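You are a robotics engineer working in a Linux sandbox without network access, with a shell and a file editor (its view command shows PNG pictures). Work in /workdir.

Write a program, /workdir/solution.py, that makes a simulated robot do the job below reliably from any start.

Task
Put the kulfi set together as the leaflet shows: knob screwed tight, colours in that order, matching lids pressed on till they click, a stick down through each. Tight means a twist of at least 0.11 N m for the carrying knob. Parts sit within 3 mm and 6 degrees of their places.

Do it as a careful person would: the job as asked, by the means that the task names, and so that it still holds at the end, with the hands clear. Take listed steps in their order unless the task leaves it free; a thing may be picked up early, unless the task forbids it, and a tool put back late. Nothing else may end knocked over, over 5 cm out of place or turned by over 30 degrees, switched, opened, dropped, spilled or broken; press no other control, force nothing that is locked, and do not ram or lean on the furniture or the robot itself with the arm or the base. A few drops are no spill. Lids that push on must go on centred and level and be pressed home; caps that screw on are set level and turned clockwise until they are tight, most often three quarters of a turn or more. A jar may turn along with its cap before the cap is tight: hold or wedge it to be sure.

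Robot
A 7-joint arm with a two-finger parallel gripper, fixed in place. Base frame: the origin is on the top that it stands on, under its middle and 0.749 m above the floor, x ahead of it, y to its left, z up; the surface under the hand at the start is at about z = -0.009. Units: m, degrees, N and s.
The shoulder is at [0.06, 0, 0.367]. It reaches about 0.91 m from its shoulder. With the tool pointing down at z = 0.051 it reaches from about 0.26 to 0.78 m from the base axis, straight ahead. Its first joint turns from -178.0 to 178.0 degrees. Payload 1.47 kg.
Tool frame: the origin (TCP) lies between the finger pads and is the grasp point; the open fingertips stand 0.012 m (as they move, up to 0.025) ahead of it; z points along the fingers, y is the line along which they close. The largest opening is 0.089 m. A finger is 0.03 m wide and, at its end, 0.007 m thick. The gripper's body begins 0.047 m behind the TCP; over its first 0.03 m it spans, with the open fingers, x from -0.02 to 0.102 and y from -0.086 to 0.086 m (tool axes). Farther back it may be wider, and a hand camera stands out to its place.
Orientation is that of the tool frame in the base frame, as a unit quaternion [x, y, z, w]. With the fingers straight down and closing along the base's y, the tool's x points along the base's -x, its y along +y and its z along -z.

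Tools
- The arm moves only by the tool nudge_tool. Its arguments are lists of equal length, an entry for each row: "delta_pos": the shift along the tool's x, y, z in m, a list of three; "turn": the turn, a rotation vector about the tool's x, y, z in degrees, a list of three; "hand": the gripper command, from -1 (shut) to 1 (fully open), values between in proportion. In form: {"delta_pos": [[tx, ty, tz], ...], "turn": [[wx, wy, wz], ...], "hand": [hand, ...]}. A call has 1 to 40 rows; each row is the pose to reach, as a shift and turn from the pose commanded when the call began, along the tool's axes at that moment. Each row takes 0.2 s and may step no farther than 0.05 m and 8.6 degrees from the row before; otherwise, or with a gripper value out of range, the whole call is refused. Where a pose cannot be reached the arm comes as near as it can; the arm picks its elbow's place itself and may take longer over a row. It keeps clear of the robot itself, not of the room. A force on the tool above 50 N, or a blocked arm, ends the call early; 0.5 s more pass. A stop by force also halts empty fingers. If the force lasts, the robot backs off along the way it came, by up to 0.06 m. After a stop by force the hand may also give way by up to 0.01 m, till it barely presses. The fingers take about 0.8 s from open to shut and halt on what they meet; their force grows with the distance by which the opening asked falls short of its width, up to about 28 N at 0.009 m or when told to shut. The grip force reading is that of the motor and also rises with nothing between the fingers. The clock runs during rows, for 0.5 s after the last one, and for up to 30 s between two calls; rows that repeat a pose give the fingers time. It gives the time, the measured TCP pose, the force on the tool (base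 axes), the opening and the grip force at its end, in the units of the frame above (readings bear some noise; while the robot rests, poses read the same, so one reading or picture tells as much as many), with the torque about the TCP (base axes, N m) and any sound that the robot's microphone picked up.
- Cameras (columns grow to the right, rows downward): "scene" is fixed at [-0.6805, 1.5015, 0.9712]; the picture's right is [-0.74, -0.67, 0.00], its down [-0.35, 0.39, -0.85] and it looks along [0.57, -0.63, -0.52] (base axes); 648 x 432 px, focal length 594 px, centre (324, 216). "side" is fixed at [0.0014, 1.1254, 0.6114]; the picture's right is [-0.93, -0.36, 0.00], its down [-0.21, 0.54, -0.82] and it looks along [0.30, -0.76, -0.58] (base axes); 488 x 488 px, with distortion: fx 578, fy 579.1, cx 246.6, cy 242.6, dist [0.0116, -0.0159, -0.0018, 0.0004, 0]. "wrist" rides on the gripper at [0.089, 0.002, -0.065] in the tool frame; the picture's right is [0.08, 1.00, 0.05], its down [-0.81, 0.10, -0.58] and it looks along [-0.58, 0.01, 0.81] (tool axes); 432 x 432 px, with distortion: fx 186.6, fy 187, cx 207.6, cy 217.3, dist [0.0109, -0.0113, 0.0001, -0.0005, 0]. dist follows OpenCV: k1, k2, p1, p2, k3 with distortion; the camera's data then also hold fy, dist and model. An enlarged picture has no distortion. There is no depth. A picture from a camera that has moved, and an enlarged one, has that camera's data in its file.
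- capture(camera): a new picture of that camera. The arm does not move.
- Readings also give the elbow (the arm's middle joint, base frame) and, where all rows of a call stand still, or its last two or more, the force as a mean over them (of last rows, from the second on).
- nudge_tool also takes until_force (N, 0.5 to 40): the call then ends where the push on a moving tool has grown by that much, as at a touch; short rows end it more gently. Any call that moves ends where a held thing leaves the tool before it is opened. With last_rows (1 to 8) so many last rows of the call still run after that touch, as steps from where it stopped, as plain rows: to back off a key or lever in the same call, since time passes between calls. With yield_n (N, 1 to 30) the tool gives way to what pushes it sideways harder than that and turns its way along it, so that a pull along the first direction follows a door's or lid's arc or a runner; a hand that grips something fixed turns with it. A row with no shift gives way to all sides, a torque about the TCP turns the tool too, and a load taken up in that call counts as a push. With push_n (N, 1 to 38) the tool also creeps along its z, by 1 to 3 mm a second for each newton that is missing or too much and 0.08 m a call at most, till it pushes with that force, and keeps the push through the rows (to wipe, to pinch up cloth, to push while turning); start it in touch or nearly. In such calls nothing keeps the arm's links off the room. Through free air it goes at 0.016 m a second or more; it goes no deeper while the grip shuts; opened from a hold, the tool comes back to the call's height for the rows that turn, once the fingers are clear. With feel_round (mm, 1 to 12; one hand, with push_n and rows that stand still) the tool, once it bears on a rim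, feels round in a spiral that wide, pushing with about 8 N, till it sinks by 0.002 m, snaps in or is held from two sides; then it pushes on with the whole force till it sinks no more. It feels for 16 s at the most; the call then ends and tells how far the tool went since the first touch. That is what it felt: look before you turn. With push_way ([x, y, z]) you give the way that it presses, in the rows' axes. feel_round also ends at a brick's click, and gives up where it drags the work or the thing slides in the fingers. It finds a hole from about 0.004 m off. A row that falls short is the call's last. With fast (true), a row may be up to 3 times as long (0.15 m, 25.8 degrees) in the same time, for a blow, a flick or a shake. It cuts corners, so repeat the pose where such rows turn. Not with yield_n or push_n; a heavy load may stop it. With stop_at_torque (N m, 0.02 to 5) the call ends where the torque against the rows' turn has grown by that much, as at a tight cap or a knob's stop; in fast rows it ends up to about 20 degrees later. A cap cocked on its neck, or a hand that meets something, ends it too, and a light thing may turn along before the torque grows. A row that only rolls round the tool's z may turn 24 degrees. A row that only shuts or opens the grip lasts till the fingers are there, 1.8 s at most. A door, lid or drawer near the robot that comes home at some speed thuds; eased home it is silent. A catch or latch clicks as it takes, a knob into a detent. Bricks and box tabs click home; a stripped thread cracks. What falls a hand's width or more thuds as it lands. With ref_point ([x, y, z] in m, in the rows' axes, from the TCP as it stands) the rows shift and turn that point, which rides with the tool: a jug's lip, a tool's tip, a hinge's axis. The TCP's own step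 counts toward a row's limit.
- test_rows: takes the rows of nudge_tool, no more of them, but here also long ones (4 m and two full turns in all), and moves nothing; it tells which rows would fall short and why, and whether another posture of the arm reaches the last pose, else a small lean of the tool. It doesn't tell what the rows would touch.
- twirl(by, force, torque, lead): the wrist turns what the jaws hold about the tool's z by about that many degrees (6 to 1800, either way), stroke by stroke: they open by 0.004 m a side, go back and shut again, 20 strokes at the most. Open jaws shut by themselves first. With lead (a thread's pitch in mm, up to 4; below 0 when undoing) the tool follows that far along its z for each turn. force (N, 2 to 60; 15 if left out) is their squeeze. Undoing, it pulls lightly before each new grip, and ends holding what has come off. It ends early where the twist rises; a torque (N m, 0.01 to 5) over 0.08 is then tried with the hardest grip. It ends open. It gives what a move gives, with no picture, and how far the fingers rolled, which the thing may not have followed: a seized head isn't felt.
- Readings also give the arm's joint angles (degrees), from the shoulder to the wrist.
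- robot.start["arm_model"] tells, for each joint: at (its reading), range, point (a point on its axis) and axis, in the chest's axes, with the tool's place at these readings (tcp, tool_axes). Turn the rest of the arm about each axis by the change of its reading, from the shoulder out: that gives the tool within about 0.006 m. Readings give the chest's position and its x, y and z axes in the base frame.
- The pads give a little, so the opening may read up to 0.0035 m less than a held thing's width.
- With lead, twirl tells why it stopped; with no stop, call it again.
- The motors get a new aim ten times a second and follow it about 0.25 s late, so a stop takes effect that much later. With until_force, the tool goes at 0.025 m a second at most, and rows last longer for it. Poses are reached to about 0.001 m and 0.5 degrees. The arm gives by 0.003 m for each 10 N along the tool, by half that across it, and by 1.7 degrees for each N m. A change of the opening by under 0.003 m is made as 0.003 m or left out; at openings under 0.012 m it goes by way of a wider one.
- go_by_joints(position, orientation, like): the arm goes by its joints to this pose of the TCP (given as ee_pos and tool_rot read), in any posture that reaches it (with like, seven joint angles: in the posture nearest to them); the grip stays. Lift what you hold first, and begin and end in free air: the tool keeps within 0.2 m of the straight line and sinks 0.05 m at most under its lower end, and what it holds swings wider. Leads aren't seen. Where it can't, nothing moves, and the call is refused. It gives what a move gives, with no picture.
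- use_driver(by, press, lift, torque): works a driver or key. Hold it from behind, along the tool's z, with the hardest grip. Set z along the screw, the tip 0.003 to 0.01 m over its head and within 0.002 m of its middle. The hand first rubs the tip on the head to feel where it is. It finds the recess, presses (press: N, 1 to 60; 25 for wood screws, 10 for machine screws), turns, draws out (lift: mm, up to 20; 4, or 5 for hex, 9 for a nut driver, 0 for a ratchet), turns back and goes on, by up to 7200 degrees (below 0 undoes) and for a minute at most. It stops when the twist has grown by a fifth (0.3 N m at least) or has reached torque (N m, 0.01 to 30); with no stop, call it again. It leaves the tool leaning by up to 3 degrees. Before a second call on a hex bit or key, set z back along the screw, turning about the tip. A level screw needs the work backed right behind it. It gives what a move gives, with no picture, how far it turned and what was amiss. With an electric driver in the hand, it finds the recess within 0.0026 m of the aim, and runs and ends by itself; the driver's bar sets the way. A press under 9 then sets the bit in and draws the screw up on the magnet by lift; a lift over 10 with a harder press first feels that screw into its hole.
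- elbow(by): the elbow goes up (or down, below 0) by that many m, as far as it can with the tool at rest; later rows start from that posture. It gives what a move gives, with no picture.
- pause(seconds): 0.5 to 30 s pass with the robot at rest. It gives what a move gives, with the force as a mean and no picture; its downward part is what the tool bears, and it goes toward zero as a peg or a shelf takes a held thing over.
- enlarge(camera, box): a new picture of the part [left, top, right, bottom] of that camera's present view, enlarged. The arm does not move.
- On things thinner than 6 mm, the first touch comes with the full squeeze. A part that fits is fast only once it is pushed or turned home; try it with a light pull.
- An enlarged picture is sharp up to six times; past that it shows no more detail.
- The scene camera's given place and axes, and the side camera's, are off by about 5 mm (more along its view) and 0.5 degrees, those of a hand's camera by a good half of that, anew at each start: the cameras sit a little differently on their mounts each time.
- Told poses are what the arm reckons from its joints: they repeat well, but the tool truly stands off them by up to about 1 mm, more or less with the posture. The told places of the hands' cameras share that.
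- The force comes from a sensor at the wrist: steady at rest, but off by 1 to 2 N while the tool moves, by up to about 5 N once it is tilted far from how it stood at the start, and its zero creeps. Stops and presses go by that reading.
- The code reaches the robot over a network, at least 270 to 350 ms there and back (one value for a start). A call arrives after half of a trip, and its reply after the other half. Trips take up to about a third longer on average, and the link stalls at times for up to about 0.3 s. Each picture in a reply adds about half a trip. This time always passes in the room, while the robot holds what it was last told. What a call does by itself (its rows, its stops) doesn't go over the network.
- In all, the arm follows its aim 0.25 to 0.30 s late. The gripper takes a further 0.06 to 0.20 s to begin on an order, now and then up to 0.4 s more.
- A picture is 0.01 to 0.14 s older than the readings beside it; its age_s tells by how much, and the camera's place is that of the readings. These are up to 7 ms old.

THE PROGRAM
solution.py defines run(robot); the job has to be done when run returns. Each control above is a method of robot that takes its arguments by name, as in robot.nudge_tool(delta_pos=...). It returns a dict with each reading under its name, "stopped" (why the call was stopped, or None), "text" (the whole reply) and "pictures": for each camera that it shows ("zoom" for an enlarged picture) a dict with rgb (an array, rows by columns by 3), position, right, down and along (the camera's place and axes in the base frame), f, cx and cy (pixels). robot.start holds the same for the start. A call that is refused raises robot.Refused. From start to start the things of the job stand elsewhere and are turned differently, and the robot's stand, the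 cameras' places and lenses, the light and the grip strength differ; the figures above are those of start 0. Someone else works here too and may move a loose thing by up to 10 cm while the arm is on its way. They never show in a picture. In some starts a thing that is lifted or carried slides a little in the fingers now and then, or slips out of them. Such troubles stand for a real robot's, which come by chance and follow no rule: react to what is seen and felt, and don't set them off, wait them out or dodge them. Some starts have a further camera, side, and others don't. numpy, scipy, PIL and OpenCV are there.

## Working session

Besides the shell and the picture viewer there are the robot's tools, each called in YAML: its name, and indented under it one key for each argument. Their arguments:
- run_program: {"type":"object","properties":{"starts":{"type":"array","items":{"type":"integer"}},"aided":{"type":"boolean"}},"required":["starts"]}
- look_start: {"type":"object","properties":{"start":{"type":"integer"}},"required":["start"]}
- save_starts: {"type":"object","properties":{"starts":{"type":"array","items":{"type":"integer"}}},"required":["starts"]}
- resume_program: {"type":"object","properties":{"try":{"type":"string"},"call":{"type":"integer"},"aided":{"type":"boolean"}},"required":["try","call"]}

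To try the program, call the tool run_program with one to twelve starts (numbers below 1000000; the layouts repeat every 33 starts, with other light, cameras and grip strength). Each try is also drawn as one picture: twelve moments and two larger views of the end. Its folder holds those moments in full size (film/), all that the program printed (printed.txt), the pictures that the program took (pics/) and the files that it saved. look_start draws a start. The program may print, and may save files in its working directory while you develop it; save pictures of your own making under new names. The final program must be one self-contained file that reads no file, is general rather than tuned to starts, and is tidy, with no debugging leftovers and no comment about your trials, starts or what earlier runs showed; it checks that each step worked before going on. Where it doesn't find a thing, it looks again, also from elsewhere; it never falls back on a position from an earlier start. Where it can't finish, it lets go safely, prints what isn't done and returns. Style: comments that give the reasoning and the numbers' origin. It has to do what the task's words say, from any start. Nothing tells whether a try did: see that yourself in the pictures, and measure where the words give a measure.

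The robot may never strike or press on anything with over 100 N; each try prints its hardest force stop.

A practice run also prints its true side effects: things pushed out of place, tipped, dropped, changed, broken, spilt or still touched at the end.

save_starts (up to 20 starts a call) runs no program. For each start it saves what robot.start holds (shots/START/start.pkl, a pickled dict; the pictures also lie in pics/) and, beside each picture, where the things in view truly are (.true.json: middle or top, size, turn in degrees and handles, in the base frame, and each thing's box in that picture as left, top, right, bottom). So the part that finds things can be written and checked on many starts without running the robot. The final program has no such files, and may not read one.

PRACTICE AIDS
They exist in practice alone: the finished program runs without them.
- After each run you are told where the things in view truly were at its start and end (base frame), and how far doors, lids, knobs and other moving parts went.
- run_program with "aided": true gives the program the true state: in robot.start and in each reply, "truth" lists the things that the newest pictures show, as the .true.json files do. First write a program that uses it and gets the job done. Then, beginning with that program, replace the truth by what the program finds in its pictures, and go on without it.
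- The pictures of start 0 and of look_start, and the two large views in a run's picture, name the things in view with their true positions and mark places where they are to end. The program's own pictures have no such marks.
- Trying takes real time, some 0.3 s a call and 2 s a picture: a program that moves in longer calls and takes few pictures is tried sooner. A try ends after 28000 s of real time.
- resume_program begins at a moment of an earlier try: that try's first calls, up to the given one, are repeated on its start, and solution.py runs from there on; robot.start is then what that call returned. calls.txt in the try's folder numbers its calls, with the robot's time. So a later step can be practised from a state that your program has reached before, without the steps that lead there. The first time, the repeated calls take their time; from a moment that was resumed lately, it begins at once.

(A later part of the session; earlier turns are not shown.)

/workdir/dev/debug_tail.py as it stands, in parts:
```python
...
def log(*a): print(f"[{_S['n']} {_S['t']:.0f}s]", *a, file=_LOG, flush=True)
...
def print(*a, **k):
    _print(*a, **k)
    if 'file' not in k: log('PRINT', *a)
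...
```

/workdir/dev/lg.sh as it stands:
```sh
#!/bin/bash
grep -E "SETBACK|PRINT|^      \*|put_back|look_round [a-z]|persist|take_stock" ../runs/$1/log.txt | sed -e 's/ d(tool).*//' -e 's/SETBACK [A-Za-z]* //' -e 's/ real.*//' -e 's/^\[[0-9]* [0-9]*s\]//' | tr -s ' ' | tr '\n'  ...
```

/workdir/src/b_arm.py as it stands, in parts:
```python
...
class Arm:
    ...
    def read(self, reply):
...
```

run_program:
  starts: [1054,2106,2069,2068,2057,1053,1044,1038]

```text
start 1054: the program ran to its end; ended at 1407 s after 728 calls; force stops 0; side effects: none; picture: runs/054_start1054/film.png
truly, at the start (base frame, m): kulfi stand middle [0.296, -0.002, 0.059], turned -132.0 degrees; green kulfi mould middle [0.317, 0.367, 0.05], turned 177.0 degrees; bamboo stick middle [0.46, 0.188, 0.08], turned -97.0 degrees; pink kulfi mould middle [0.341, 0.261, 0.05], turned 161.0 degrees; bamboo stick middle [0.427, 0.196, 0.08], turned -97.0 degrees; yellow kulfi mould middle [0.34, 0.173, 0.05], turned 136.0 degrees; bamboo stick middle [0.466, 0.235, 0.08], turned -97.0 degrees; green kulfi mould middle [0.376, 0.321, 0.05], turned 142.0 degrees; bamboo stick middle [0.433, 0.24, 0.08], turned -97.0 degrees; pink kulfi mould middle [0.053, 0.34, 0.046], turned 52.0 degrees; bamboo stick middle [0.471, 0.276, 0.08], turned -97.0 degrees; yellow kulfi mould middle [0.243, 0.229, 0.05], turned -180.0 degrees; bamboo stick middle [0.438, 0.28, 0.08], turned -97.0 degrees; carrying knob middle [0.257, -0.373, 0.019], turned -161.0 degrees; green mould lid middle [0.113, -0.351, 0.013], turned -31.0 degrees; pink mould lid middle [0.219, -0.264, 0.013], turned 90.0 degrees
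truly, at the end (base frame, m): kulfi stand middle [0.296, -0.002, 0.059], turned -132.0 degrees; green kulfi mould middle [0.252, -0.049, 0.054], turned 107.0 degrees; bamboo stick middle [0.276, 0.059, 0.083], turned 112.0 degrees; pink kulfi mould middle [0.315, -0.062, 0.054], turned -74.0 degrees; bamboo stick middle [0.234, 0.012, 0.083], turned 41.0 degrees; yellow kulfi mould middle [0.357, -0.015, 0.054], turned -26.0 degrees; bamboo stick middle [0.315, -0.062, 0.083], turned 73.0 degrees; green kulfi mould middle [0.338, 0.045, 0.054], turned 42.0 degrees; bamboo stick middle [0.252, -0.048, 0.083], turned -109.0 degrees; pink kulfi mould middle [0.276, 0.059, 0.054], turned 93.0 degrees; bamboo stick middle [0.357, -0.015, 0.083], turned -27.0 degrees; yellow kulfi mould middle [0.233, 0.012, 0.054], turned -59.0 degrees; bamboo stick middle [0.339, 0.044, 0.083], turned 122.0 degrees; carrying knob middle [0.296, -0.002, 0.126], turned 87.0 degrees; green mould lid middle [0.252, -0.049, 0.106], turned 19.0 degrees; pink mould lid middle [0.276, 0.059, 0.106], turned 156.0 degrees

start 2106: the program ran to its end; ended at 1402 s after 682 calls; force stops 0; side effects: none; picture: runs/054_start2106/film.png
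truly, at the start (base frame, m): kulfi stand middle [0.254, 0.252, 0.065], turned -104.0 degrees; yellow kulfi mould middle [0.123, 0.404, 0.055], turned 40.0 degrees; bamboo stick middle [0.21, 0.634, 0.087], turned 29.0 degrees; pink kulfi mould middle [0.203, 0.517, 0.055], turned 49.0 degrees; bamboo stick middle [0.216, 0.598, 0.087], turned 20.0 degrees; green kulfi mould middle [0.269, 0.544, 0.055], turned 159.0 degrees; bamboo stick middle [0.165, 0.624, 0.087], turned -7.0 degrees; yellow kulfi mould middle [0.102, 0.476, 0.055], turned 34.0 degrees; bamboo stick middle [0.165, 0.588, 0.087], turned 6.0 degrees; pink kulfi mould middle [0.031, 0.495, 0.051], turned -2.0 degrees; bamboo stick middle [0.113, 0.619, 0.088], turned 6.0 degrees; green kulfi mould middle [0.287, 0.442, 0.055], turned 44.0 degrees; bamboo stick middle [0.12, 0.588, 0.087], turned 14.0 degrees; carrying knob middle [0.403, -0.053, 0.022], turned -67.0 degrees; yellow mould lid middle [0.325, -0.059, 0.015], turned -39.0 degrees; pink mould lid middle [0.217, 0.05, 0.015], turned 103.0 degrees
truly, at the end (base frame, m): kulfi stand middle [0.254, 0.252, 0.065], turned -104.0 degrees; yellow kulfi mould middle [0.237, 0.185, 0.06], turned -140.0 degrees; bamboo stick middle [0.271, 0.319, 0.092], turned -22.0 degrees; pink kulfi mould middle [0.204, 0.298, 0.06], turned -23.0 degrees; bamboo stick middle [0.303, 0.205, 0.092], turned -22.0 degrees; green kulfi mould middle [0.32, 0.271, 0.06], turned 158.0 degrees; bamboo stick middle [0.32, 0.271, 0.092], turned -36.0 degrees; yellow kulfi mould middle [0.27, 0.318, 0.06], turned 125.0 degrees; bamboo stick middle [0.189, 0.233, 0.092], turned -7.0 degrees; pink kulfi mould middle [0.304, 0.205, 0.06], turned 107.0 degrees;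 bamboo stick middle [0.205, 0.299, 0.092], turned -22.0 degrees; green kulfi mould middle [0.188, 0.233, 0.06], turned 65.0 degrees; bamboo stick middle [0.238, 0.185, 0.092], turned 123.0 degrees; carrying knob middle [0.254, 0.252, 0.138], turned 58.0 degrees; yellow mould lid middle [0.27, 0.318, 0.116], turned -128.0 degrees; pink mould lid middle [0.204, 0.298, 0.116], turned -129.0 degrees

start 2069: the program ran to its end; ended at 1350 s after 696 calls; force stops 0; side effects: none; picture: runs/054_start2069/film.png
truly, at the start (base frame, m): kulfi stand middle [0.299, 0.076, 0.057], turned -97.0 degrees; green kulfi mould middle [0.207, 0.32, 0.047], turned 70.0 degrees; bamboo stick middle [0.391, 0.274, 0.079], turned -49.0 degrees; yellow kulfi mould middle [0.309, 0.226, 0.047], turned -102.0 degrees; bamboo stick middle [0.358, 0.277, 0.079], turned -99.0 degrees; pink kulfi mould middle [0.19, 0.254, 0.047], turned 30.0 degrees; bamboo stick middle [0.398, 0.32, 0.079], turned -125.0 degrees; green kulfi mould middle [0.307, 0.312, 0.047], turned -114.0 degrees; bamboo stick middle [0.365, 0.323, 0.079], turned -99.0 degrees; yellow kulfi mould middle [0.286, 0.386, 0.047], turned -99.0 degrees; bamboo stick middle [0.404, 0.363, 0.079], turned -76.0 degrees; pink kulfi mould middle [0.039, 0.329, 0.043], turned -58.0 degrees; bamboo stick middle [0.368, 0.374, 0.079], turned -138.0 degrees; carrying knob middle [0.208, -0.161, 0.015], turned -69.0 degrees; green mould lid middle [0.36, -0.134, 0.009], turned -75.0 degrees; yellow mould lid middle [0.345, -0.309, 0.009], turned -164.0 degrees
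truly, at the end (base frame, m): kulfi stand middle [0.299, 0.075, 0.057], turned -97.0 degrees; green kulfi mould middle [0.291, 0.01, 0.051], turned -20.0 degrees; bamboo stick middle [0.247, 0.115, 0.082], turned -59.0 degrees; yellow kulfi mould middle [0.247, 0.115, 0.051], turned 154.0 degrees; bamboo stick middle [0.239, 0.05, 0.082], turned 100.0 degrees; pink kulfi mould middle [0.239, 0.049, 0.051], turned 30.0 degrees; bamboo stick middle [0.307, 0.141, 0.082], turned -76.0 degrees; green kulfi mould middle [0.307, 0.141, 0.051], turned -165.0 degrees; bamboo stick middle [0.291, 0.01, 0.082], turned 64.0 degrees; yellow kulfi mould middle [0.351, 0.035, 0.051], turned 90.0 degrees; bamboo stick middle [0.36, 0.102, 0.082], turned -130.0 degrees; pink kulfi mould middle [0.36, 0.101, 0.051], turned -147.0 degrees; bamboo stick middle [0.352, 0.036, 0.082], turned -108.0 degrees; carrying knob middle [0.299, 0.075, 0.127], turned 46.0 degrees; green mould lid middle [0.291, 0.01, 0.106], turned -33.0 degrees; yellow mould lid middle [0.247, 0.115, 0.106], turned -78.0 degrees

start 2068: the program ran to its end; ended at 1324 s after 688 calls; force stops 0; side effects: none; picture: runs/054_start2068/film.png
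truly, at the start (base frame, m): kulfi stand middle [0.285, 0.159, 0.054], turned -90.0 degrees; yellow kulfi mould middle [0.097, 0.317, 0.045], turned -116.0 degrees; bamboo stick middle [0.343, 0.413, 0.074], turned -80.0 degrees; pink kulfi mould middle [0.085, 0.485, 0.045], turned 8.0 degrees; bamboo stick middle [0.311, 0.405, 0.074], turned -72.0 degrees; green kulfi mould middle [-0.008, 0.462, 0.041], turned 106.0 degrees; bamboo stick middle [0.334, 0.455, 0.074], turned -100.0 degrees; yellow kulfi mould middle [0.241, 0.342, 0.045], turned 46.0 degrees; bamboo stick middle [0.301, 0.448, 0.074], turned -77.0 degrees; pink kulfi mould middle [0.198, 0.411, 0.045], turned -165.0 degrees; bamboo stick middle [0.324, 0.499, 0.074], turned -88.0 degrees; green kulfi mould middle [0.16, 0.5, 0.045], turned 120.0 degrees; bamboo stick middle [0.287, 0.492, 0.074], turned -121.0 degrees; carrying knob middle [0.379, -0.123, 0.014], turned 19.0 degrees; yellow mould lid middle [0.337, -0.02, 0.008], turned 24.0 degrees; pink mould lid middle [0.189, -0.08, 0.008], turned 105.0 degrees
truly, at the end (base frame, m): kulfi stand middle [0.285, 0.159, 0.054], turned -90.0 degrees; yellow kulfi mould middle [0.285, 0.097, 0.049], turned -127.0 degrees; bamboo stick middle [0.285, 0.097, 0.078], turned -169.0 degrees; pink kulfi mould middle [0.339, 0.128, 0.049], turned -123.0 degrees; bamboo stick middle [0.231, 0.128, 0.078], turned -93.0 degrees; green kulfi mould middle [0.231, 0.128, 0.049], turned -173.0 degrees; bamboo stick middle [0.339, 0.129, 0.078], turned -139.0 degrees; yellow kulfi mould middle [0.285, 0.222, 0.049], turned 18.0 degrees; bamboo stick middle [0.23, 0.191, 0.078], turned -57.0 degrees; pink kulfi mould middle [0.23, 0.19, 0.049], turned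 135.0 degrees; bamboo stick middle [0.34, 0.191, 0.078], turned -119.0 degrees; green kulfi mould middle [0.339, 0.191, 0.049], turned 81.0 degrees; bamboo stick middle [0.285, 0.222, 0.078], turned -157.0 degrees; carrying knob middle [0.285, 0.159, 0.12], turned 31.0 degrees; yellow mould lid middle [0.285, 0.222, 0.1], turned 75.0 degrees; pink mould lid middle [0.339, 0.128, 0.1], turned 148.0 degrees

start 2057: the program ran to its end; ended at 1360 s after 692 calls; force stops 0; side effects: none; picture: runs/054_start2057/film.png
truly, at the start (base frame, m): kulfi stand middle [0.294, 0.292, 0.061], turned -96.0 degrees; yellow kulfi mould middle [0.267, 0.609, 0.052], turned 115.0 degrees; bamboo stick middle [0.408, 0.511, 0.082], turned -138.0 degrees; pink kulfi mould middle [0.205, 0.446, 0.052], turned -113.0 degrees; bamboo stick middle [0.373, 0.506, 0.082], turned -77.0 degrees; green kulfi mould middle [0.099, 0.653, 0.048], turned -111.0 degrees; bamboo stick middle [0.403, 0.554, 0.082], turned -83.0 degrees; yellow kulfi mould middle [0.299, 0.445, 0.052], turned 40.0 degrees; bamboo stick middle [0.369, 0.551, 0.082], turned -85.0 degrees; pink kulfi mould middle [0.027, 0.57, 0.048], turned 15.0 degrees; bamboo stick middle [0.397, 0.6, 0.082], turned -122.0 degrees; green kulfi mould middle [0.262, 0.529, 0.052], turned -103.0 degrees; bamboo stick middle [0.366, 0.599, 0.082], turned -139.0 degrees; carrying knob middle [0.277, 0.076, 0.02], turned 176.0 degrees; yellow mould lid middle [0.384, -0.068, 0.014], turned 54.0 degrees; pink mould lid middle [0.215, -0.035, 0.014], turned 6.0 degrees
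truly, at the end (base frame, m): kulfi stand middle [0.294, 0.292, 0.061], turned -96.0 degrees; yellow kulfi mould middle [0.3, 0.357, 0.056], turned -104.0 degrees; bamboo stick middle [0.288, 0.228, 0.086], turned -131.0 degrees; pink kulfi mould middle [0.241, 0.33, 0.056], turned -54.0 degrees; bamboo stick middle [0.235, 0.265, 0.086], turned -79.0 degrees; green kulfi mould middle [0.353, 0.319, 0.056], turned 171.0 degrees; bamboo stick middle [0.347, 0.254, 0.086], turned -102.0 degrees; yellow kulfi mould middle [0.288, 0.228, 0.056], turned -7.0 degrees; bamboo stick middle [0.241, 0.331, 0.086], turned -82.0 degrees; pink kulfi mould middle [0.347, 0.254, 0.056], turned -25.0 degrees; bamboo stick middle [0.352, 0.32, 0.086], turned -48.0 degrees; green kulfi mould middle [0.236, 0.266, 0.056], turned -55.0 degrees; bamboo stick middle [0.3, 0.357, 0.086], turned -118.0 degrees; carrying knob middle [0.294, 0.292, 0.13], turned 94.0 degrees; yellow mould lid middle [0.288, 0.228, 0.109], turned 96.0 degrees; pink mould lid middle [0.347, 0.254, 0.109], turned 43.0 degrees

start 1053: the program ran to its end; ended at 1424 s after 707 calls; force stops 0; side effects: none; picture: runs/054_start1053/film.png
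truly, at the start (base frame, m): kulfi stand middle [0.271, 0.127, 0.056], turned -50.0 degrees; green kulfi mould middle [0.341, 0.355, 0.047], turned 36.0 degrees; bamboo stick middle [0.268, 0.577, 0.077], turned -13.0 degrees; pink kulfi mould middle [0.255, 0.361, 0.047], turned -121.0 degrees; bamboo stick middle [0.277, 0.547, 0.077], turned 17.0 degrees; yellow kulfi mould middle [0.233, 0.45, 0.047], turned 141.0 degrees; bamboo stick middle [0.226, 0.565, 0.077], turned 43.0 degrees; green kulfi mould middle [0.354, 0.457, 0.047], turned 148.0 degrees; bamboo stick middle [0.236, 0.53, 0.077], turned 15.0 degrees; pink kulfi mould middle [0.055, 0.415, 0.043], turned 156.0 degrees; bamboo stick middle [0.184, 0.55, 0.077], turned 12.0 degrees; yellow kulfi mould middle [0.157, 0.396, 0.047], turned -61.0 degrees; bamboo stick middle [0.193, 0.522, 0.077], turned 17.0 degrees; carrying knob middle [0.451, -0.047, 0.017], turned 21.0 degrees; green mould lid middle [0.278, -0.075, 0.01], turned 168.0 degrees; pink mould lid middle [0.417, -0.172, 0.01], turned 124.0 degrees
truly, at the end (base frame, m): kulfi stand middle [0.27, 0.127, 0.056], turned -50.0 degrees; green kulfi mould middle [0.229, 0.174, 0.051], turned 87.0 degrees; bamboo stick middle [0.332, 0.138, 0.081], turned -51.0 degrees; pink kulfi mould middle [0.208, 0.115, 0.051], turned -131.0 degrees; bamboo stick middle [0.312, 0.079, 0.081], turned 106.0 degrees; yellow kulfi mould middle [0.292, 0.186, 0.051], turned 164.0 degrees; bamboo stick middle [0.292, 0.186, 0.081], turned 8.0 degrees; green kulfi mould middle [0.311, 0.079, 0.051], turned 36.0 degrees; bamboo stick middle [0.249, 0.068, 0.081], turned -64.0 degrees; pink kulfi mould middle [0.332, 0.138, 0.051], turned 113.0 degrees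; bamboo stick middle [0.23, 0.174, 0.081], turned -24.0 degrees; yellow kulfi mould middle [0.249, 0.067, 0.051], turned -98.0 degrees; bamboo stick middle [0.209, 0.115, 0.081], turned 127.0 degrees; carrying knob middle [0.27, 0.127, 0.123], turned -61.0 degrees; green mould lid middle [0.311, 0.079, 0.103], turned -140.0 degrees; pink mould lid middle [0.208, 0.115, 0.103], turned -172.0 degrees

start 1044: the program ran to its end; ended at 1331 s after 683 calls; force stops 0; side effects: none; picture: runs/054_start1044/film.png
truly, at the start (base frame, m): kulfi stand middle [0.389, -0.135, 0.057], turned -164.0 degrees; pink kulfi mould middle [0.597, 0.077, 0.047], turned 178.0 degrees; bamboo stick middle [0.682, -0.049, 0.078], turned 27.0 degrees; yellow kulfi mould middle [0.598, 0.006, 0.047], turned 81.0 degrees; bamboo stick middle [0.703, -0.083, 0.078], turned 74.0 degrees; green kulfi mould middle [0.476, 0.047, 0.047], turned 30.0 degrees; bamboo stick middle [0.639, -0.07, 0.078], turned 41.0 degrees; pink kulfi mould middle [0.512, 0.2, 0.043], turned 117.0 degrees; bamboo stick middle [0.66, -0.104, 0.078], turned 70.0 degrees; yellow kulfi mould middle [0.656, 0.042, 0.047], turned 160.0 degrees; bamboo stick middle [0.597, -0.092, 0.078], turned 33.0 degrees; green kulfi mould middle [0.538, -0.03, 0.047], turned -104.0 degrees; bamboo stick middle [0.614, -0.124, 0.078], turned 27.0 degrees; carrying knob middle [0.265, -0.269, 0.014], turned -89.0 degrees; pink mould lid middle [0.266, -0.345, 0.007], turned 45.0 degrees; yellow mould lid middle [0.146, -0.275, 0.007], turned -3.0 degrees
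truly, at the end (base frame, m): kulfi stand middle [0.389, -0.135, 0.057], turned -164.0 degrees; pink kulfi mould middle [0.454, -0.116, 0.051], turned 88.0 degrees; bamboo stick middle [0.454, -0.115, 0.083], turned 7.0 degrees; yellow kulfi mould middle [0.406, -0.069, 0.051], turned 120.0 degrees; bamboo stick middle [0.438, -0.182, 0.083], turned 74.0 degrees; green kulfi mould middle [0.342, -0.087, 0.051], turned -49.0 degrees; bamboo stick middle [0.405, -0.069, 0.083], turned 41.0 degrees; pink kulfi mould middle [0.324, -0.153, 0.051], turned -1.0 degrees; bamboo stick middle [0.373, -0.201, 0.083], turned 36.0 degrees; yellow kulfi mould middle [0.372, -0.2, 0.051], turned 133.0 degrees; bamboo stick middle [0.342, -0.088, 0.083], turned 38.0 degrees; green kulfi mould middle [0.437, -0.181, 0.051], turned -36.0 degrees; bamboo stick middle [0.325, -0.153, 0.083], turned 18.0 degrees; carrying knob middle [0.389, -0.135, 0.128], turned 96.0 degrees; pink mould lid middle [0.454, -0.116, 0.107], turned 75.0 degrees; yellow mould lid middle [0.372, -0.2, 0.107], turned -118.0 degrees

start 1038: the program ran to its end; ended at 1691 s after 847 calls; force stops 0; side effects: none; picture: runs/054_start1038/film.png
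truly, at the start (base frame, m): kulfi stand middle [0.281, 0.042, 0.054], turned -118.0 degrees; green kulfi mould middle [0.399, 0.351, 0.045], turned 127.0 degrees; bamboo stick middle [0.44, 0.222, 0.075], turned -117.0 degrees; pink kulfi mould middle [0.276, 0.331, 0.045], turned 0.0 degrees; bamboo stick middle [0.409, 0.238, 0.075], turned -117.0 degrees; yellow kulfi mould middle [0.354, 0.277, 0.045], turned -39.0 degrees; bamboo stick middle [0.461, 0.264, 0.075], turned -117.0 degrees; green kulfi mould middle [0.362, 0.191, 0.045], turned -6.0 degrees; bamboo stick middle [0.432, 0.275, 0.075], turned -157.0 degrees; pink kulfi mould middle [0.237, 0.431, 0.041], turned -3.0 degrees; bamboo stick middle [0.482, 0.305, 0.075], turned -124.0 degrees; yellow kulfi mould middle [0.272, 0.226, 0.045], turned -146.0 degrees; bamboo stick middle [0.456, 0.321, 0.075], turned -63.0 degrees; carrying knob middle [0.305, -0.329, 0.013], turned -159.0 degrees; green mould lid middle [0.162, -0.163, 0.007], turned 154.0 degrees; pink mould lid middle [0.211, -0.277, 0.007], turned -99.0 degrees
truly, at the end (base frame, m): kulfi stand middle [0.281, 0.042, 0.054], turned -118.0 degrees; green kulfi mould middle [0.312, 0.099, 0.049], turned 13.0 degrees; bamboo stick middle [0.249, -0.016, 0.08], turned -136.0 degrees; pink kulfi mould middle [0.247, 0.098, 0.049], turned 98.0 degrees; bamboo stick middle [0.216, 0.04, 0.08], turned -132.0 degrees; yellow kulfi mould middle [0.346, 0.044, 0.049], turned 133.0 degrees; bamboo stick middle [0.247, 0.099, 0.08], turned -76.0 degrees; green kulfi mould middle [0.249, -0.016, 0.049], turned -53.0 degrees; bamboo stick middle [0.315, -0.014, 0.08], turned 73.0 degrees; pink kulfi mould middle [0.315, -0.014, 0.049],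 turned -133.0 degrees; bamboo stick middle [0.346, 0.043, 0.08], turned -162.0 degrees; yellow kulfi mould middle [0.216, 0.04, 0.049], turned -16.0 degrees; bamboo stick middle [0.313, 0.099, 0.08], turned 165.0 degrees; carrying knob middle [0.281, 0.042, 0.124], turned -177.0 degrees; green mould lid middle [0.312, 0.099, 0.103], turned -137.0 degrees; pink mould lid middle [0.247, 0.098, 0.103], turned -8.0 degrees
614 it slipped out of the fingers
```

```bash
cd /workdir/runs; python3 - <<'E'
import re,glob,collections,numpy as np
for d in sorted(glob.glob('054_*')):
    L=open(d+'/log.txt').read(); G=collections.defaultdict(list)
    for m in re.finditer(r'#\d+ (\w+) (?:\w+ )?(knob|mould|lid|stick|ring|stand)\S* \[.*? m ([\d.]+)',L): G[m[1].replace('measure_','')[:6]+':'+m[2]].append(float(m[3]))
    low=sorted((min(v),k) for k,v in G.items())[:4]
    F=[float(m[1].split()[-1]) for m in re.finditer(r'press None F .*? max \[(.*?)\]',L)]
    M=re.search(r'screw .*? M \[(.*?)\]',L)
    print(d,low,'| lowerFalse',L.count('lower False'),'setbacks',L.count('SETBACK'),'snaps',len(re.findall('heard.*snap',L)),'press',min(F),max(F),'M',M[1].split()[-1])
E
grep -n "lower False" 054_start1054/log.txt 054_start1053/log.txt 054_start2069/log.txt| cut -c1-150; cd ../dev; ./lg.sh 054_start1038 | tail -7 | cut -c1-600
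```

```text
054_start1038 [(0.1, 'look_r:stick'), (0.47, 'stradd:stick'), (0.56, 'set_do:ring'), (0.58, 'fit_he:knob')] | lowerFalse 0 setbacks 1 snaps 6 press 14.8 19.4 M 55.
054_start1044 [(0.52, 'heldst:stick'), (0.53, 'set_do:ring'), (0.54, 'fit_he:knob'), (0.59, 'stradd:knob')] | lowerFalse 0 setbacks 0 snaps 6 press 15.2 24.5 M 48.
054_start1053 [(0.56, 'stradd:stick'), (0.64, 'fit_he:knob'), (0.66, 'heldst:stick'), (0.67, 'inspec:lid')] | lowerFalse 0 setbacks 0 snaps 6 press 18.1 25.9 M 37.
054_start1054 [(0.59, 'stradd:stick'), (0.61, 'set_do:ring'), (0.65, 'inspec:lid'), (0.66, 'fit_he:knob')] | lowerFalse 2 setbacks 0 snaps 6 press 14.1 22.4 M 61.
054_start2057 [(0.5, 'inspec:stick'), (0.5, 'set_do:ring'), (0.54, 'heldst:stick'), (0.62, 'fit_he:lid')] | lowerFalse 0 setbacks 0 snaps 6 press 10.7 21.1 M 50.
054_start2068 [(0.5, 'heldst:stick'), (0.64, 'set_do:ring'), (0.64, 'stradd:knob'), (0.65, 'fit_he:knob')] | lowerFalse 0 setbacks 0 snaps 6 press 16.3 21.9 M 49.
054_start2069 [(0.51, 'set_do:ring'), (0.56, 'fit_he:knob'), (0.57, 'heldst:stick'), (0.6, 'stradd:stick')] | lowerFalse 0 setbacks 0 snaps 6 press 10.2 23.4 M 22.
054_start2106 [(0.52, 'set_do:ring'), (0.66, 'fit_he:knob'), (0.71, 'heldst:stick'), (0.73, 'fit_he:lid')] | lowerFalse 0 setbacks 0 snaps 6 press 13.3 22.6 M 43.
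054_start1054/log.txt:36:[88 152s] lower False off [0. 0. 0.] foot-seat [-0.5 -0.1 14. ] F [ 0.3 -0.3 -0.1] q [  0. -20.  -1. 165.  -1.  45.   0.]
054_start1054/log.txt:42:[99 169s] lower False off [0. 0. 0.] foot-seat [-0.3 -0.2 12.6] F [-0.1  0.1  0. ] q [  0. -20.  -1. 166.  -1.  44.   0.]
 yellow lid r 0.160; 
 yellow stick r 0.160; 
 green stick r 0.190; 
 pink stick r 0.210; it slipped out of the fingers; take_stock #90; #91 look_round stick [-210.5 -386.7 -8.9] tilt 88.7 m 0.10; #92 look_round stick [-101.3 -371.7 -10.4] tilt 87.6 m 0.14; #93 look_round stick [ 42. -563.4 -9.4] tilt 89.9 m 0.17; * stick [462.8 263.2 -0.5] tilt 1.7 m 0.62; * stick [451.3 318.4 -0.5] tilt 3.3 m 0.50; * stick [483.1 303.7 -0.5] tilt 2.2 m 0.45; 
 pink stick r 0.255; 
 green stick r 0.270; 
 yellow stick r 0.289;
```

```bash
cd /workdir/runs; sed -n '1p;31,50p' 054_start1054/log.txt | cut -c1-190; echo; grep -n -B5 -A1 "SETBACK" 054_start1038/log.txt | cut -c1-220; grep -n "recheck stick" 054_start1038/log.txt | cut -c1-120
```

```text
[63 82s] take_stock #0
[79 138s]   #3 measure_set_down black stand [296.2  -1.2  -2.7] tilt 0.2 m 0.69 d(tool) [ 0.1 -0.5 -0.9] turn [ 0.1 -0.2  0.1]
[82 143s]   #4 fit_held black knob [296.   -1.5 139.8] tilt 0.3 m 0.66 d(tool) [-0.4 -0.1  0.3] turn [ 0.2 -0.  -0. ]
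[82 143s]   #5 fit_held black knob [296.   -1.5 139.8] tilt 0.3 m 0.66 d(tool) [-0.4 -0.1  0.3] turn [ 0.2 -0.  -0. ]
[86 149s]   #6 fit_held black knob [296.2  -1.4 118.5] tilt 0.1 m 0.73 d(tool) [-0.2  0.2 -0.2] turn [ 0.  -0.1 -0. ]
[86 149s]   #7 fit_held black knob [296.2  -1.4 118.5] tilt 0.1 m 0.73 d(tool) [-0.2  0.2 -0.2] turn [ 0.  -0.1 -0. ]
[88 152s] lower False off [0. 0. 0.] foot-seat [-0.5 -0.1 14. ] F [ 0.3 -0.3 -0.1] q [  0. -20.  -1. 165.  -1.  45.   0.]
[90 155s]   #8 measure_set_down black stand [296.   -1.5  -2.5] tilt 0.2 m 0.68 d(tool) [-0.2 -0.2 -1. ] turn [ 0.  -0.2 -0. ]
[93 159s]   #9 fit_held black knob [296.8  -1.4 140.4] tilt 0.2 m 0.67 d(tool) [ 0.2 -0.2 -0.1] turn [-0.1  0.   0. ]
[93 159s]   #10 fit_held black knob [296.8  -1.4 140.4] tilt 0.2 m 0.67 d(tool) [ 0.2 -0.2 -0.1] turn [-0.1  0.   0. ]
[97 165s]   #11 fit_held black knob [296.4  -1.7 118.5] tilt 0.1 m 0.73 d(tool) [-0.   0.1  0.2] turn [ 0.1 -0.1 -0. ]
[97 165s]   #12 fit_held black knob [296.4  -1.7 118.5] tilt 0.1 m 0.73 d(tool) [-0.   0.1  0.2] turn [ 0.1 -0.1 -0. ]
[99 169s] lower False off [0. 0. 0.] foot-seat [-0.3 -0.2 12.6] F [-0.1  0.1  0. ] q [  0. -20.  -1. 166.  -1.  44.   0.]
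[102 175s] lower True off [-1.  0.  0.] foot-seat [-1.3 -0.2 -2. ] F [-0.1 -3.8 -1.9] q [  0. -17.  -1. 166.  -1.  41.   0.]
[106 182s] approach> grip [296.4  -1.6 152.6] yaw -50 lean 0 q [ 80. -29. -62. 144. 149. -55. -90.]
[107 184s] REFUSED go_by_joints it found no way there; nothing moved [ 15. -70.   0. 150.  -0.   0.  -0.]
[113 198s] approach at [ 83. -28. -66. 145. 147. -52. -89.]
[114 198s]   #13 measure_screw black knob [295.9  -1.6 114.1] tilt 0.1 m 0.70 d(tool) [-0.3  0.5  1. ] turn [ 0.1  0.  -0. ]
[116 200s]   #14 measure_straddle black knob [295.7  -2.2 114.1] tilt 0.2 m 0.72 d(tool) [0.3 0.5 1. ] turn [ 0.1  0.2 -0. ]
[118 204s] close opening 31.2 of 30.9 held [ 0.4 -0.9 37.9] F [0.4 0.4 0.1] q [104. -21. -91. 149. 142. -36. -85.]
[122 220s] close opening 31.2 of 30.9 held [ 0.3 -0.5 37.1] F [-0.1 -0.3  0.1] q [105. -57. -83. 156. 110. -63. -52.]

278-[609 1258s] recheck stick [432.4 278.8  -1.7] tilt 3.2 m 0.49
279-[611 1261s]   #89 measure_straddle stick [433.  278.1  -1.8] tilt 2.9 m 0.47 d(tool) [0.2 0.3 0. ] turn [ 0.3 -0.3 -0. ]
280-[613 1266s] close opening 4.8 of 4.9 held [ 12.2   0.2 154.5] F [0.3 0.4 0.4] q [  8.  40.  44. 103. 139. -48.  82.]
281-[613 1266s] approach> grip [244.8  98.3 159.9] yaw 162 lean -5 q [ 92. -39. -35. 138. 154. -74.  60.]
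282-[614 1268s] TEXT nudge_tool [0.4287, 0.2712, 0.2043] 0.0 [0.3, 0.2, -0.1] stopped in row 5: the held thing left the tool; the commanded pose is now the measured one
283:[614 1268s] SETBACK Slipped it slipped out of the fingers
284-[616 1272s] REFUSED go_by_joints it found no way there; nothing moved [ 36. -70.   0. 150. 151.   0.  69.]
252:[553 1147s] recheck stick [412.2 236.9  -2. ] tilt 1.8 m 0.56
265:[581 1202s] recheck stick [443.1 221.   -1.6] tilt 1.9 m 0.61
278:[609 1258s] recheck stick [432.4 278.8  -1.7] tilt 3.2 m 0.49
302:[732 1485s] recheck stick [462.8 261.9  -1.3] tilt 1.9 m 0.74
314:[759 1538s] recheck stick [431.5 278.9  -1.4] tilt 3.4 m 0.69
326:[786 1592s] recheck stick [450.5 318.1  -1.1] tilt 3.6 m 0.65
338:[813 1645s] recheck stick [482.  302.   -1.9] tilt 2.7 m 0.81
```

```bash
cd /workdir; diff -r src backup/src_048 && echo same; cat src/b_arm.py src/g_plan.py
```

```text
same
# ----------------------------------------------------------------------------------- kinematics

# The links of robot.start["arm_model"] with every joint turned back to zero.  The joints then turn
# about z and y by turns.
SHOULDER = np.array([0.06, 0, 0.367])
UPPER_ARM = np.array([0.0525, 0, 0.293])
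FOREARM = np.array([-0.0775, 0, 0.3425])
WRIST_TO_TCP = np.array([-0.076, 0, 0.247])
JOINT_LOW = np.array([-175, -116, -175, -3, -175, -95, -175])
JOINT_HIGH = np.array([175, 118, 175, 181, 175, 178, 175])

# The robot's own stand, triangulated from the fixed cameras: a plate with a pole on it.
PLATE_LOW, PLATE_HIGH = np.array([-0.14, -0.135, -1]), np.array([0.138, 0.215, 0.1])
POLE = np.array([-0.101, 0.166, 0])
COLUMN_RADIUS = 0.063
PLATE_CORNERS = np.array([(-0.14, -0.135, 0.1), (0.138, -0.135, 0.1), (0.138, 0.215, 0.1), (-0.14, 0.215, 0.1)])
ROBOT_EDGES = np.concatenate(
    [*np.linspace(PLATE_CORNERS, np.roll(PLATE_CORNERS, 1, axis=0), 30)]
    + [level(SHOULDER) + z * UP + COLUMN_RADIUS * toward(np.arange(-150, 151, 15)) for z in np.arange(0.12, 0.43, 0.03)])

# The wrist stands 76 mm beside the tool's axis.  Usually it is on the shoulder's side (family 0),
# and the folded elbow then keeps an upright tool 0.215 m from the first joint.  With the wrist
# turned to the far side the tool comes in to 0.14 m.  Families 1 to 4 are those postures, by the
# signs of joints 5 and 2.  Straight moves stay within a family.
FAMILIES = 5
WRIST_SIDE = np.array([0, 1, 1, -1, -1])
UNFIT = 1000.0      # the cost of what cannot be done


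def forward(joints):
    """For joint angles (..., 7): the TCP, the tool's axes, and the places of the elbow, of its
    housing (70 mm to one side) and of the wrist."""
    q = np.moveaxis(joints, -1, 0)
    upper = about("z", q[0]) @ about("y", q[1]) @ about("z", q[2])
    fore = upper @ about("y", q[3])
    hand = fore @ about("z", q[4]) @ about("y", q[5])
    elbow = SHOULDER + upper @ UPPER_ARM
    wrist = elbow + fore @ FOREARM
    limbs = np.stack([elbow, elbow - 0.07 * upper[..., 1], wrist])
    return wrist + hand @ WRIST_TO_TCP, hand @ about("z", q[6] + 180), limbs


def postures(pos, rot):
    """Joint angles (..., n, 7) that reach the poses, NaN where there are none.

    The last joint is tried in steps.  That fixes the wrist's centre; its distance from the shoulder
    gives the elbow's angle, its direction joints 5 and 6, and the shoulder makes up the rest.
    """
    def pitch(v):
        return np.degrees(np.arctan2(v[..., 0], v[..., 2]))

    q7 = np.arange(-170.0, 171, 10)
    wrist = rot[..., None, :, :] @ about("z", 180 - q7)
    centre = apply(inverse(wrist), pos[..., None, :] - SHOULDER) - WRIST_TO_TCP
    a, b = norm(UPPER_ARM), norm(FOREARM)
    with np.errstate(invalid="ignore"):
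        bend = np.degrees(np.arccos((dot(centre, centre) - a * a - b * b) / (2 * a * b)))
        q4 = bend + pitch(UPPER_ARM) - pitch(FOREARM)
        span = about("y", -q4) @ UPPER_ARM + FOREARM
        twist = np.degrees(np.arcsin(-centre[..., 1] / span[..., 0]))
    found = []
    for q5 in (twist, wrap(180 - twist)):
        q6 = wrap(pitch(apply(about("z", -q5), span)) - pitch(centre))
        upper = wrist @ about("y", -q6) @ about("z", -q5) @ about("y", -q4)
        for sign in (1, -1):
            q1, q3 = heading(sign * upper[..., 2]), heading(sign * upper[..., 2, :] * [-1, 1, 1])
            q2 = sign * angle_between(upper[..., 2], UP)
            found.append(np.stack([q1, q2, q3, q4, q5, q6, q7 + 0 * q4], axis=-1))
    return np.concatenate(found, axis=-2)


def family(joints):
    return np.where(abs(joints[..., 4]) <= 90, 0, 1 + (joints[..., 1] > 0) + 2 * (joints[..., 4] < 0))


def robot_room(points):
    """How far points are from the robot's plate, pole and column."""
    plate = np.maximum(PLATE_LOW - points, points - PLATE_HIGH).max(axis=-1)
    column = np.maximum(norm(level(points - SHOULDER)) - COLUMN_RADIUS, points[..., 2] - 0.43)
    return np.min([plate, column, norm(level(points) - POLE) - 0.04], axis=0)


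def arm_room(joints):
    """How far the elbow, the forearm and the wrist stay from the pole, and the hand from the shoulder."""
    pos, rot, limbs = forward(joints)
    forearm = np.linspace(limbs[0], limbs[-1], 7)[1:-1]
    housing = SHOULDER + 0.055 * toward(joints[..., 0] + 90)
    hand = pos - 0.08 * rot[..., 2] - housing
    return np.min([norm(level(limbs) - POLE).min(axis=0) - 0.115, norm(level(forearm) - POLE).min(axis=0) - 0.09,
                   np.maximum(norm(level(hand)), hand[..., 2]) - 0.155], axis=0)


def strain(joints):
    """How awkward postures are: near the joints' ends, twisted, or with the elbow hanging low."""
    spare = np.minimum(joints - JOINT_LOW, JOINT_HIGH - joints)
    spare[..., 3] = np.minimum(spare[..., 3], joints[..., 3] - 30)      # the elbow is straight at 23
    cost = np.sum(np.maximum(1 - spare / 30, 0) ** 3, axis=-1) * 4
    cost += np.sin(np.radians(joints[..., 4])) ** 2
    cost += np.maximum(abs(joints[..., 1]) - 60, 0) / 40
    room = arm_room(joints)
    cost += np.maximum(1 - room / 0.04, 0)
    usual = family(joints) == 0
    cost += usual * np.maximum(abs(joints[..., 2]) - 90, 0) / 30
    possible = (spare.min(axis=-1) > 3) & (room > 0) & (~usual | (abs(joints[..., 2]) < 120) & (joints[..., 5] > 0))
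    possible &= abs(joints[..., 0] + joints[..., 2]) < 180      # the pole bars the way round the back
    return np.where(possible, cost, UNFIT)


def easiest(pos, rot):
    """For each family, the strain (..., FAMILIES) and the joint angles of its easiest posture."""
    joints = postures(pos, rot)
    member = family(joints)[..., None, :] == np.arange(FAMILIES)[:, None]
    cost = np.where(member, strain(joints)[..., None, :], UNFIT)
    return cost.min(axis=-1), np.take_along_axis(joints, cost.argmin(axis=-1)[..., None], axis=-2)


def effort(start, goal):
    """What a change of posture costs; turning the wrist to its other side is a wide swing."""
    turned = abs(WRIST_SIDE[family(start)] - WRIST_SIDE[family(goal)])
    return np.nan_to_num(abs(goal - start) @ [1, 0, 1, 0, 0, 0, 0.2]) / 400 + 0.7 * turned


# ------------------------------------------------------------------------------------------ arm

FULL_GAP = 0.089


def finger_reach(gap):
    """How far the fingertips stand ahead of the TCP.  They swing on 52 mm links, which gives the
    stated 0.012 m when open and 0.025 m at the most."""
    return 0.025 - 0.052 + np.sqrt(0.052 ** 2 - (gap / 2 - 0.01) ** 2)


class Arm:
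    """Moves the robot in the base frame and keeps its latest readings."""

    def __init__(self, robot):
        self.robot = robot
        self.held_width = None      # the opening at which a part is held
        self.heard = ""
        self.read(robot.start)
        self.gap = self.opening     # the opening asked
        self.aim, self.aim_rot = self.pos, self.rot     # the pose asked, from which rows count

    def read(self, reply):
        self.pos = np.array(reply["ee_pos"])
        self.rot = Rotation.from_quat(reply["tool_rot"]).as_matrix()
        self.joints = np.array(reply["joint angles"])
        self.force = np.array(reply.get("mean force", reply["force"]))
        self.moment = np.array(reply["moment"])
        self.opening = reply["finger_gap"]
        self.heard += str(reply.get("heard", ""))

    def check_hold(self, stop=None):
        if self.held_width and (self.opening < self.held_width - 2 * MM or "left the tool" in str(stop)):
            self.held_width = None
            raise Slipped("it slipped out of the fingers")

    def rows(self, shifts, turns):
        hand = float(np.clip(2 * self.gap / FULL_GAP - 1, -1, 1))
        return dict(delta_pos=np.asarray(shifts, float).tolist(),
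                    turn=np.asarray(turns, float).tolist(), hand=[hand] * len(shifts))

    def nudge(self, shift, turn, count, still=0, **options):
        """Shift and turn in the tool's axes.  Tells whether a stop asked for in `options` came."""
        share = np.minimum(np.arange(1, count + still + 1) / count, 1)[:, None]
        start, way = self.aim, self.aim_rot @ shift
        reply = self.robot.nudge_tool(**self.rows(share * shift, share * turn), **options)
        self.read(reply)
        stop = reply["stopped"] or ""
        short = "out of reach" in reply["text"]
        if "row's line" in stop:
            self.aim = start + unit(way) * dot(self.pos - start, unit(way))
        elif stop or short:
            self.aim, self.aim_rot = self.pos, self.rot
        else:
            self.aim = start + way
            self.aim_rot = self.aim_rot @ Rotation.from_rotvec(turn, degrees=True).as_matrix()
        self.check_hold(stop)
        if short or stop and "asked" not in stop:
            raise Setback(stop or "the arm fell short of a pose")
        return bool(stop)

    def move(self, pos, rot=None, step=0.04, still=0, **options):
        """Go in a straight line, `step` per row, and stand there for `still` rows."""
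        shift = (pos - self.aim) @ self.aim_rot
        turn = np.zeros(3) if rot is None else rotation_vector(self.aim_rot.T @ rot)
        count = int(np.clip(np.ceil(max(norm(shift) / step, norm(turn) / 8)), 1, 40 - still))
        return self.nudge(shift, turn, count, still, **options)

    def feel(self, pos, rot=None, force=3.0, step=0.001):
        """Go slowly toward `pos`; tells whether the tool met something on the way."""
        return self.move(pos, rot, step, until_force=force)

    def roll(self, angle, step=20, advance=0.0, still=0, **options):
        """Turn about the tool's z, clockwise as the hand sees it, `step` per row."""
        return self.nudge(advance * UP, angle * UP, int(abs(angle) / step) + 1, still, **options)

    def set_gap(self, gap):
        self.gap, self.held_width = gap, None
        self.move(self.aim, still=1)

    def rest(self):
        """Let the arm's swaying die down, so that pictures and readings agree."""
        self.read(self.robot.pause(seconds=0.5))
        self.check_hold()

    def reaches(self, places, rot):
        """Whether straight moves through these places are within reach from the present posture."""
        turns = [rotation_vector(self.aim_rot.T @ rot)] * len(places)
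        reply = self.robot.test_rows(**self.rows((np.array(places) - self.aim) @ self.aim_rot, turns))
        return "fall short" not in reply["text"]

    def swing_to(self, joints, halvings=6):
        """Go straight in joint space, in pieces that go_by_joints takes; tells whether it took them all."""
        path, rots, _ = forward(np.linspace(self.joints, joints, 13))
        reply = None
        if norm(path - np.linspace(path[0], path[-1], 13)).max() < 0.12:
            with contextlib.suppress(self.robot.Refused):
                reply = self.robot.go_by_joints(position=path[-1].tolist(), like=joints.tolist(),
                                                orientation=Rotation.from_matrix(rots[-1]).as_quat().tolist())
        if reply is None:
            return halvings > 0 and all(self.swing_to(end, halvings - 1) for end in ((self.joints + joints) / 2, joints))
        self.read(reply)
        self.aim, self.aim_rot = (self.pos, self.rot) if reply["stopped"] else (path[-1], rots[-1])
        self.check_hold(reply["stopped"])
        if reply["stopped"]:
            raise Setback(reply["stopped"])
        return True

    def detour(self, goal, outline, room):
        """The postures by which to get to `goal`: that alone where the direct way is clear.

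        `outline` are points of the hand and its load in the tool frame; `room` gives the clearance
        of points in the base frame.
        """
        share = np.linspace(0, 1, 9)[:, None, None]
        offsets = np.random.default_rng(0).normal(size=(400, 7)) * np.linspace(0, 25, 400)[:, None]
        vias = np.clip((self.joints + goal) / 2 + offsets, JOINT_LOW + 3, JOINT_HIGH - 3)
        paths = np.concatenate([self.joints + share * (vias - self.joints), vias + share * (goal - vias)])
        pos, rot, _ = forward(paths)
        clear = np.minimum(room(pos[..., None, :] + outline @ inverse(rot)).min(axis=-1), arm_room(paths) - 0.015)
        lack = np.maximum(min(0, clear[0, 0] - 0.005, clear[-1, 0] - 0.005) - clear.min(axis=0), 0)
        best = np.argmin(50 * lack + norm(np.diff(pos, axis=0)).sum(axis=0) + norm(offsets) / 100)
        return [vias[best], goal] if lack[0] > lack[best] else [goal]

    def travel(self, goal, outline, room):
        """Go through free air to the posture `goal`."""
        legs = [goal]
        if WRIST_SIDE[family(self.joints)] != WRIST_SIDE[family(goal)]:
            # The wrist turns over with the hand in line with the forearm.  Drawn back and raised, the
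            # hand then stays within 0.4 m of the shoulder; facing left, the elbow misses the pole.
            facing = np.clip(heading(self.pos - SHOULDER), 15, 80)
            legs = [np.array([facing, -70, 0, 150, q[4], 0, q[6]]) for q in (self.joints, goal)] + legs
        passed = []
        for leg in legs:
            for joints in self.detour(leg, outline, room):
                passed.append(self.joints)
                if not self.swing_to(joints):
                    for joints in reversed(passed):     # from a dead end, other ways are barred too
                        self.swing_to(joints)
                    raise Setback("the arm finds no way there")


# ------------------------------------------------------------------------------------- planning

CRUISE = 0.21           # the hand and its load travel above this; the sticks reach 0.175 m
TRAY_RIM = 0.016
FINGER_ROOM = 0.010     # the fingers open this much wider than the part
PAD_HALF = 0.015        # half a finger's width
YAWS = np.arange(-180.0, 180, 10)
FALLEN_YAWS = np.array([0.0, 25, -25, 180, 155, -155])      # about its axis; the table allows no more
LEANS = np.arange(-30.0, 21, 5)             # with more, the fingers hide the seat from the camera
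FALLEN_LEANS = np.arange(-130.0, 131, 5)    # a lying part has to be taken across its axis


def hand_boxes(gap):
    """Boxes (box, axis, low or high) in the tool frame that hold the hand, from pictures of it."""
    g = gap / MM / 2
    # From and to, in mm: x, y, and the height over the fingertips.
    finger = [(-15, 15, g, g + 7.5, 0, 42), (-8, 8, g, g + 15, 11, 42), (-15, 15, g, g + 28, 42, 52),
              (-15, 15, g, g + 39, 52, 63), (-15, 15, g, g + 50, 63, 90)]
    body = [(-28, 28, -54, 54, 66, 100), (-39, 39, -54, 54, 100, 300), (-62, -36, -20, 20, 100, 150)]
    camera = [(70, 112, -14, 14, 76, 115), (35, 80, -14, 14, 105, 160)]
    boxes = MM * np.concatenate([finger, np.multiply(finger, (1, 1, -1, -1, 1, 1)), body, camera]).reshape(-1, 3, 2)
    boxes[:, 2] = finger_reach(gap) - boxes[:, 2]
    return np.sort(boxes)


def hand_corners(gap):
    return np.array([corner for box in hand_boxes(gap) for corner in itertools.product(*box)])


def placed(points, pos, rot):
    """Points of the tool frame in the base frame, for one pose or many."""
    return pos[..., None, :] + points @ inverse(rot)


def hand_room(pos, rot, gap, points):
    """How far the hand stays from these points, up to 0.02 m."""
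    boxes = hand_boxes(gap).astype(np.float32)
    corners = placed(hand_corners(gap), pos, rot).reshape(-1, 3)
    points = points[np.all((points > corners.min(axis=0) - 0.02) & (points < corners.max(axis=0) + 0.02), axis=-1)]
    local = ((points - pos[..., None, :]) @ rot).astype(np.float32)
    near = np.all((local > boxes[..., 0].min(axis=0) - 0.02) & (local < boxes[..., 1].max(axis=0) + 0.02), axis=-1)
    room, local = np.full(near.shape, 0.02), local[near]
    room[near] = np.min([np.maximum(low - local, local - high).max(axis=-1) for low, high in inverse(boxes)], axis=0)
    return room.min(axis=-1, initial=0.02)


def grip_pose(part, yaw, lean):
    """The TCP and tool axes at which the pads hold `part`, for one yaw and lean or many.

    The lean counts from the part's axis, and the yaw for a lying part from that axis's heading.
    """
    handling, waist = HANDLING[part.shape], part.waist
    rot = swing(UP, part.axis) @ tool_axes(yaw + part.lying * heading(part.axis), lean)
    x, z = rot[..., 0], rot[..., 2]
    # The pads have to stay over a floor: what the part rests on, or 2 mm over a lid's top.  Where
    # there is little room, leaning pads take the waist so near their lower corners that they cover it.
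    if part.shape is LID:
        normal, room = part.axis, MM * handling.depth
    else:
        normal, room = UP, waist[2] - part.bottom - ((part.width + FINGER_ROOM) / 2 + 0.007) * abs(rot[..., 2, 1:2])
    side, down = (x @ normal)[..., None], np.maximum(-z @ normal, 1e-3)[..., None]
    inset = np.minimum(PAD_HALF, room / 2 / np.maximum(abs(side), 1e-3))
    depth = np.minimum(MM * handling.depth, (room - inset * abs(side)) / down)
    return waist + np.sign(side) * (PAD_HALF - inset) * x + (depth - finger_reach(part.width)) * z, rot


@dataclass
class Route:
    """The hand's way down to a part or a seat."""
    part: Thing             # as it stands at the bottom
    grip: np.ndarray        # the TCP there,
    hover: np.ndarray       # where it looks from,
    gate: np.ndarray        # and at cruising height
    rot: np.ndarray
    joints: np.ndarray      # at the gate
    yaw: float
    lean: float
    cost: float

    @property
    def has_view(self):
        return LEANS[0] - 3 < self.lean < LEANS[-1] + 3


class Routes:
    """The routes to one place, by yaw, lean and family of postures, and what each costs."""

    def __init__(self, planner, part, leans, setting):
        self.part, handling = part, HANDLING[part.shape]
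        self.yaws, self.leans = FALLEN_YAWS if part.lying else YAWS, np.array(leans)
        grip, self.rot = grip_pose(part, self.yaws[:, None], self.leans)
        back = -self.rot[..., 2]
        if setting:     # from 65 mm over its mouth, the part leaves the seat in sight
            hover = grip + MM * (handling.entry + 65) * UP
        else:           # low parts are lifted along the fingers, which leads away from the plate
            hover = grip + MM * handling.lift * (back if part.lying or part.shape in (KNOB, LID) else UP)
        # At cruising height the arm reaches less far out.
        out = level(hover - SHOULDER)
        gate = hover + (np.clip(norm(out), 0, 0.66) - norm(out))[..., None] * unit(out)
        lowest = placed(hand_corners(part.width), 0 * grip, self.rot)[..., 2].min(axis=-1)
        gate[..., 2] = np.maximum(CRUISE + np.maximum(norm(grip - part.foot), -lowest), hover[..., 2])
        self.places = np.array([grip, hover, gate])

        strains, joints = easiest(self.places, self.rot)
        self.joints = joints[2]
        self.cost = strains.max(axis=0) + effort(joints[:-1], joints[1:]).sum(axis=0) + 0.6 * abs(WRIST_SIDE)
        wrist = forward(np.nan_to_num(joints[:2]))[2][-1]       # its housing is 0.06 m in radius
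        self.cost += UNFIT * ((wrist[..., 2] < 0.17) | (planner.scene.room(wrist) < 0.07)).any(axis=0)
        room = np.min([planner.room(grip + share * (hover - grip), self.rot, part) for share in (0, 0.4, 1)], axis=0)
        # Pads that lean by over 20 degrees would hold a lying stick by their very corners.
        tilt, limit = angle_between(back, UP), 105 if setting else 21 if part.lying and part.shape is STICK else 55
        self.cost += (4 * np.maximum(1 - room / 0.012, 0) ** 2 + tilt / 20 + UNFIT * ((room < 0) | (tilt > limit)))[..., None]
        for route in planner.failed:
            alike = (norm(grip - route.grip) < 0.02) & (angle_between(self.rot[..., 1], route.rot[:, 1]) < 22)
            self.cost[alike & (abs(self.leans - route.lean) < 25), family(route.joints)] += 3

    def cheapest(self):
        yaw, lean, kin = np.unravel_index(self.cost.argmin(), self.cost.shape)
        return Route(self.part, *self.places[:, yaw, lean], self.rot[yaw, lean], self.joints[yaw, lean, kin],
                     self.yaws[yaw], self.leans[lean], self.cost.min())


class Planner:
    """Chooses how the hand comes at the parts."""

    def __init__(self, scene, arm):
        self.scene, self.arm = scene, arm
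        self.failed = []        # routes that did not work; others are preferred to them

    @contextlib.contextmanager
    def trying(self, route):
        """Note this route as failed if there is a setback on it, other than a slip."""
        try:
            yield
        except Setback as setback:
            if not isinstance(setback, Slipped):
                self.failed.append(route)
            raise

    def room(self, pos, rot, part):
        """How far the hand stays from everything but `part`, when it is opened for that part."""
        gap = part.width + FINGER_ROOM
        points = np.concatenate([self.scene.obstacles(part), ROBOT_EDGES])
        things = hand_room(pos, rot, gap, points[points[:, 2] > part.waist[2] - 3 * MM] if part.lying else points)
        corners = placed(hand_corners(gap), pos, rot)
        # Only the fingertips may reach into a tray, or in under the edge of the robot's plate.
        upper = corners[..., hand_corners(gap)[:, 2] < 0, :]
        edges = np.minimum(upper[..., 2] - self.scene.table - TRAY_RIM, robot_room(upper))
        return np.min([things, edges.min(axis=-1), self.scene.room(corners).min(axis=-1) - 0.01], axis=0)

    def route(self, poses, leans, setting=False, goals=None, roll=None):
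        """The easiest route to a part in any of these poses, or for `setting` it down so.

        A part keeps its lean in the fingers, so with `goals` the lean has to suit one of those poses
        too, and the wrist had best turn over before the part is taken.  With `roll`, the last joint
        is to stand near that angle.
        """
        options = [Routes(self, pose, leans, setting) for pose in poses]
        for routes in options:
            routes.cost += effort(self.arm.joints, routes.joints)
            if goals is not None:
                onward = np.full((len(leans), FAMILIES), UNFIT)
                for goal in goals:
                    onward = np.minimum(onward, Routes(self, goal, leans, True).cost.min(axis=0))
                routes.cost += (onward[:, None] + 3 * abs(WRIST_SIDE[:, None] - WRIST_SIDE)).min(axis=-1)
            if roll is not None:
                routes.cost += np.nan_to_num((routes.joints[..., 6] - roll) / 20) ** 2
        route = min((routes.cheapest() for routes in options), key=lambda route: route.cost)
        if route.cost >= UNFIT:
            raise Setback(f"the hand finds no way to the {route.part.name}")
        return route
```

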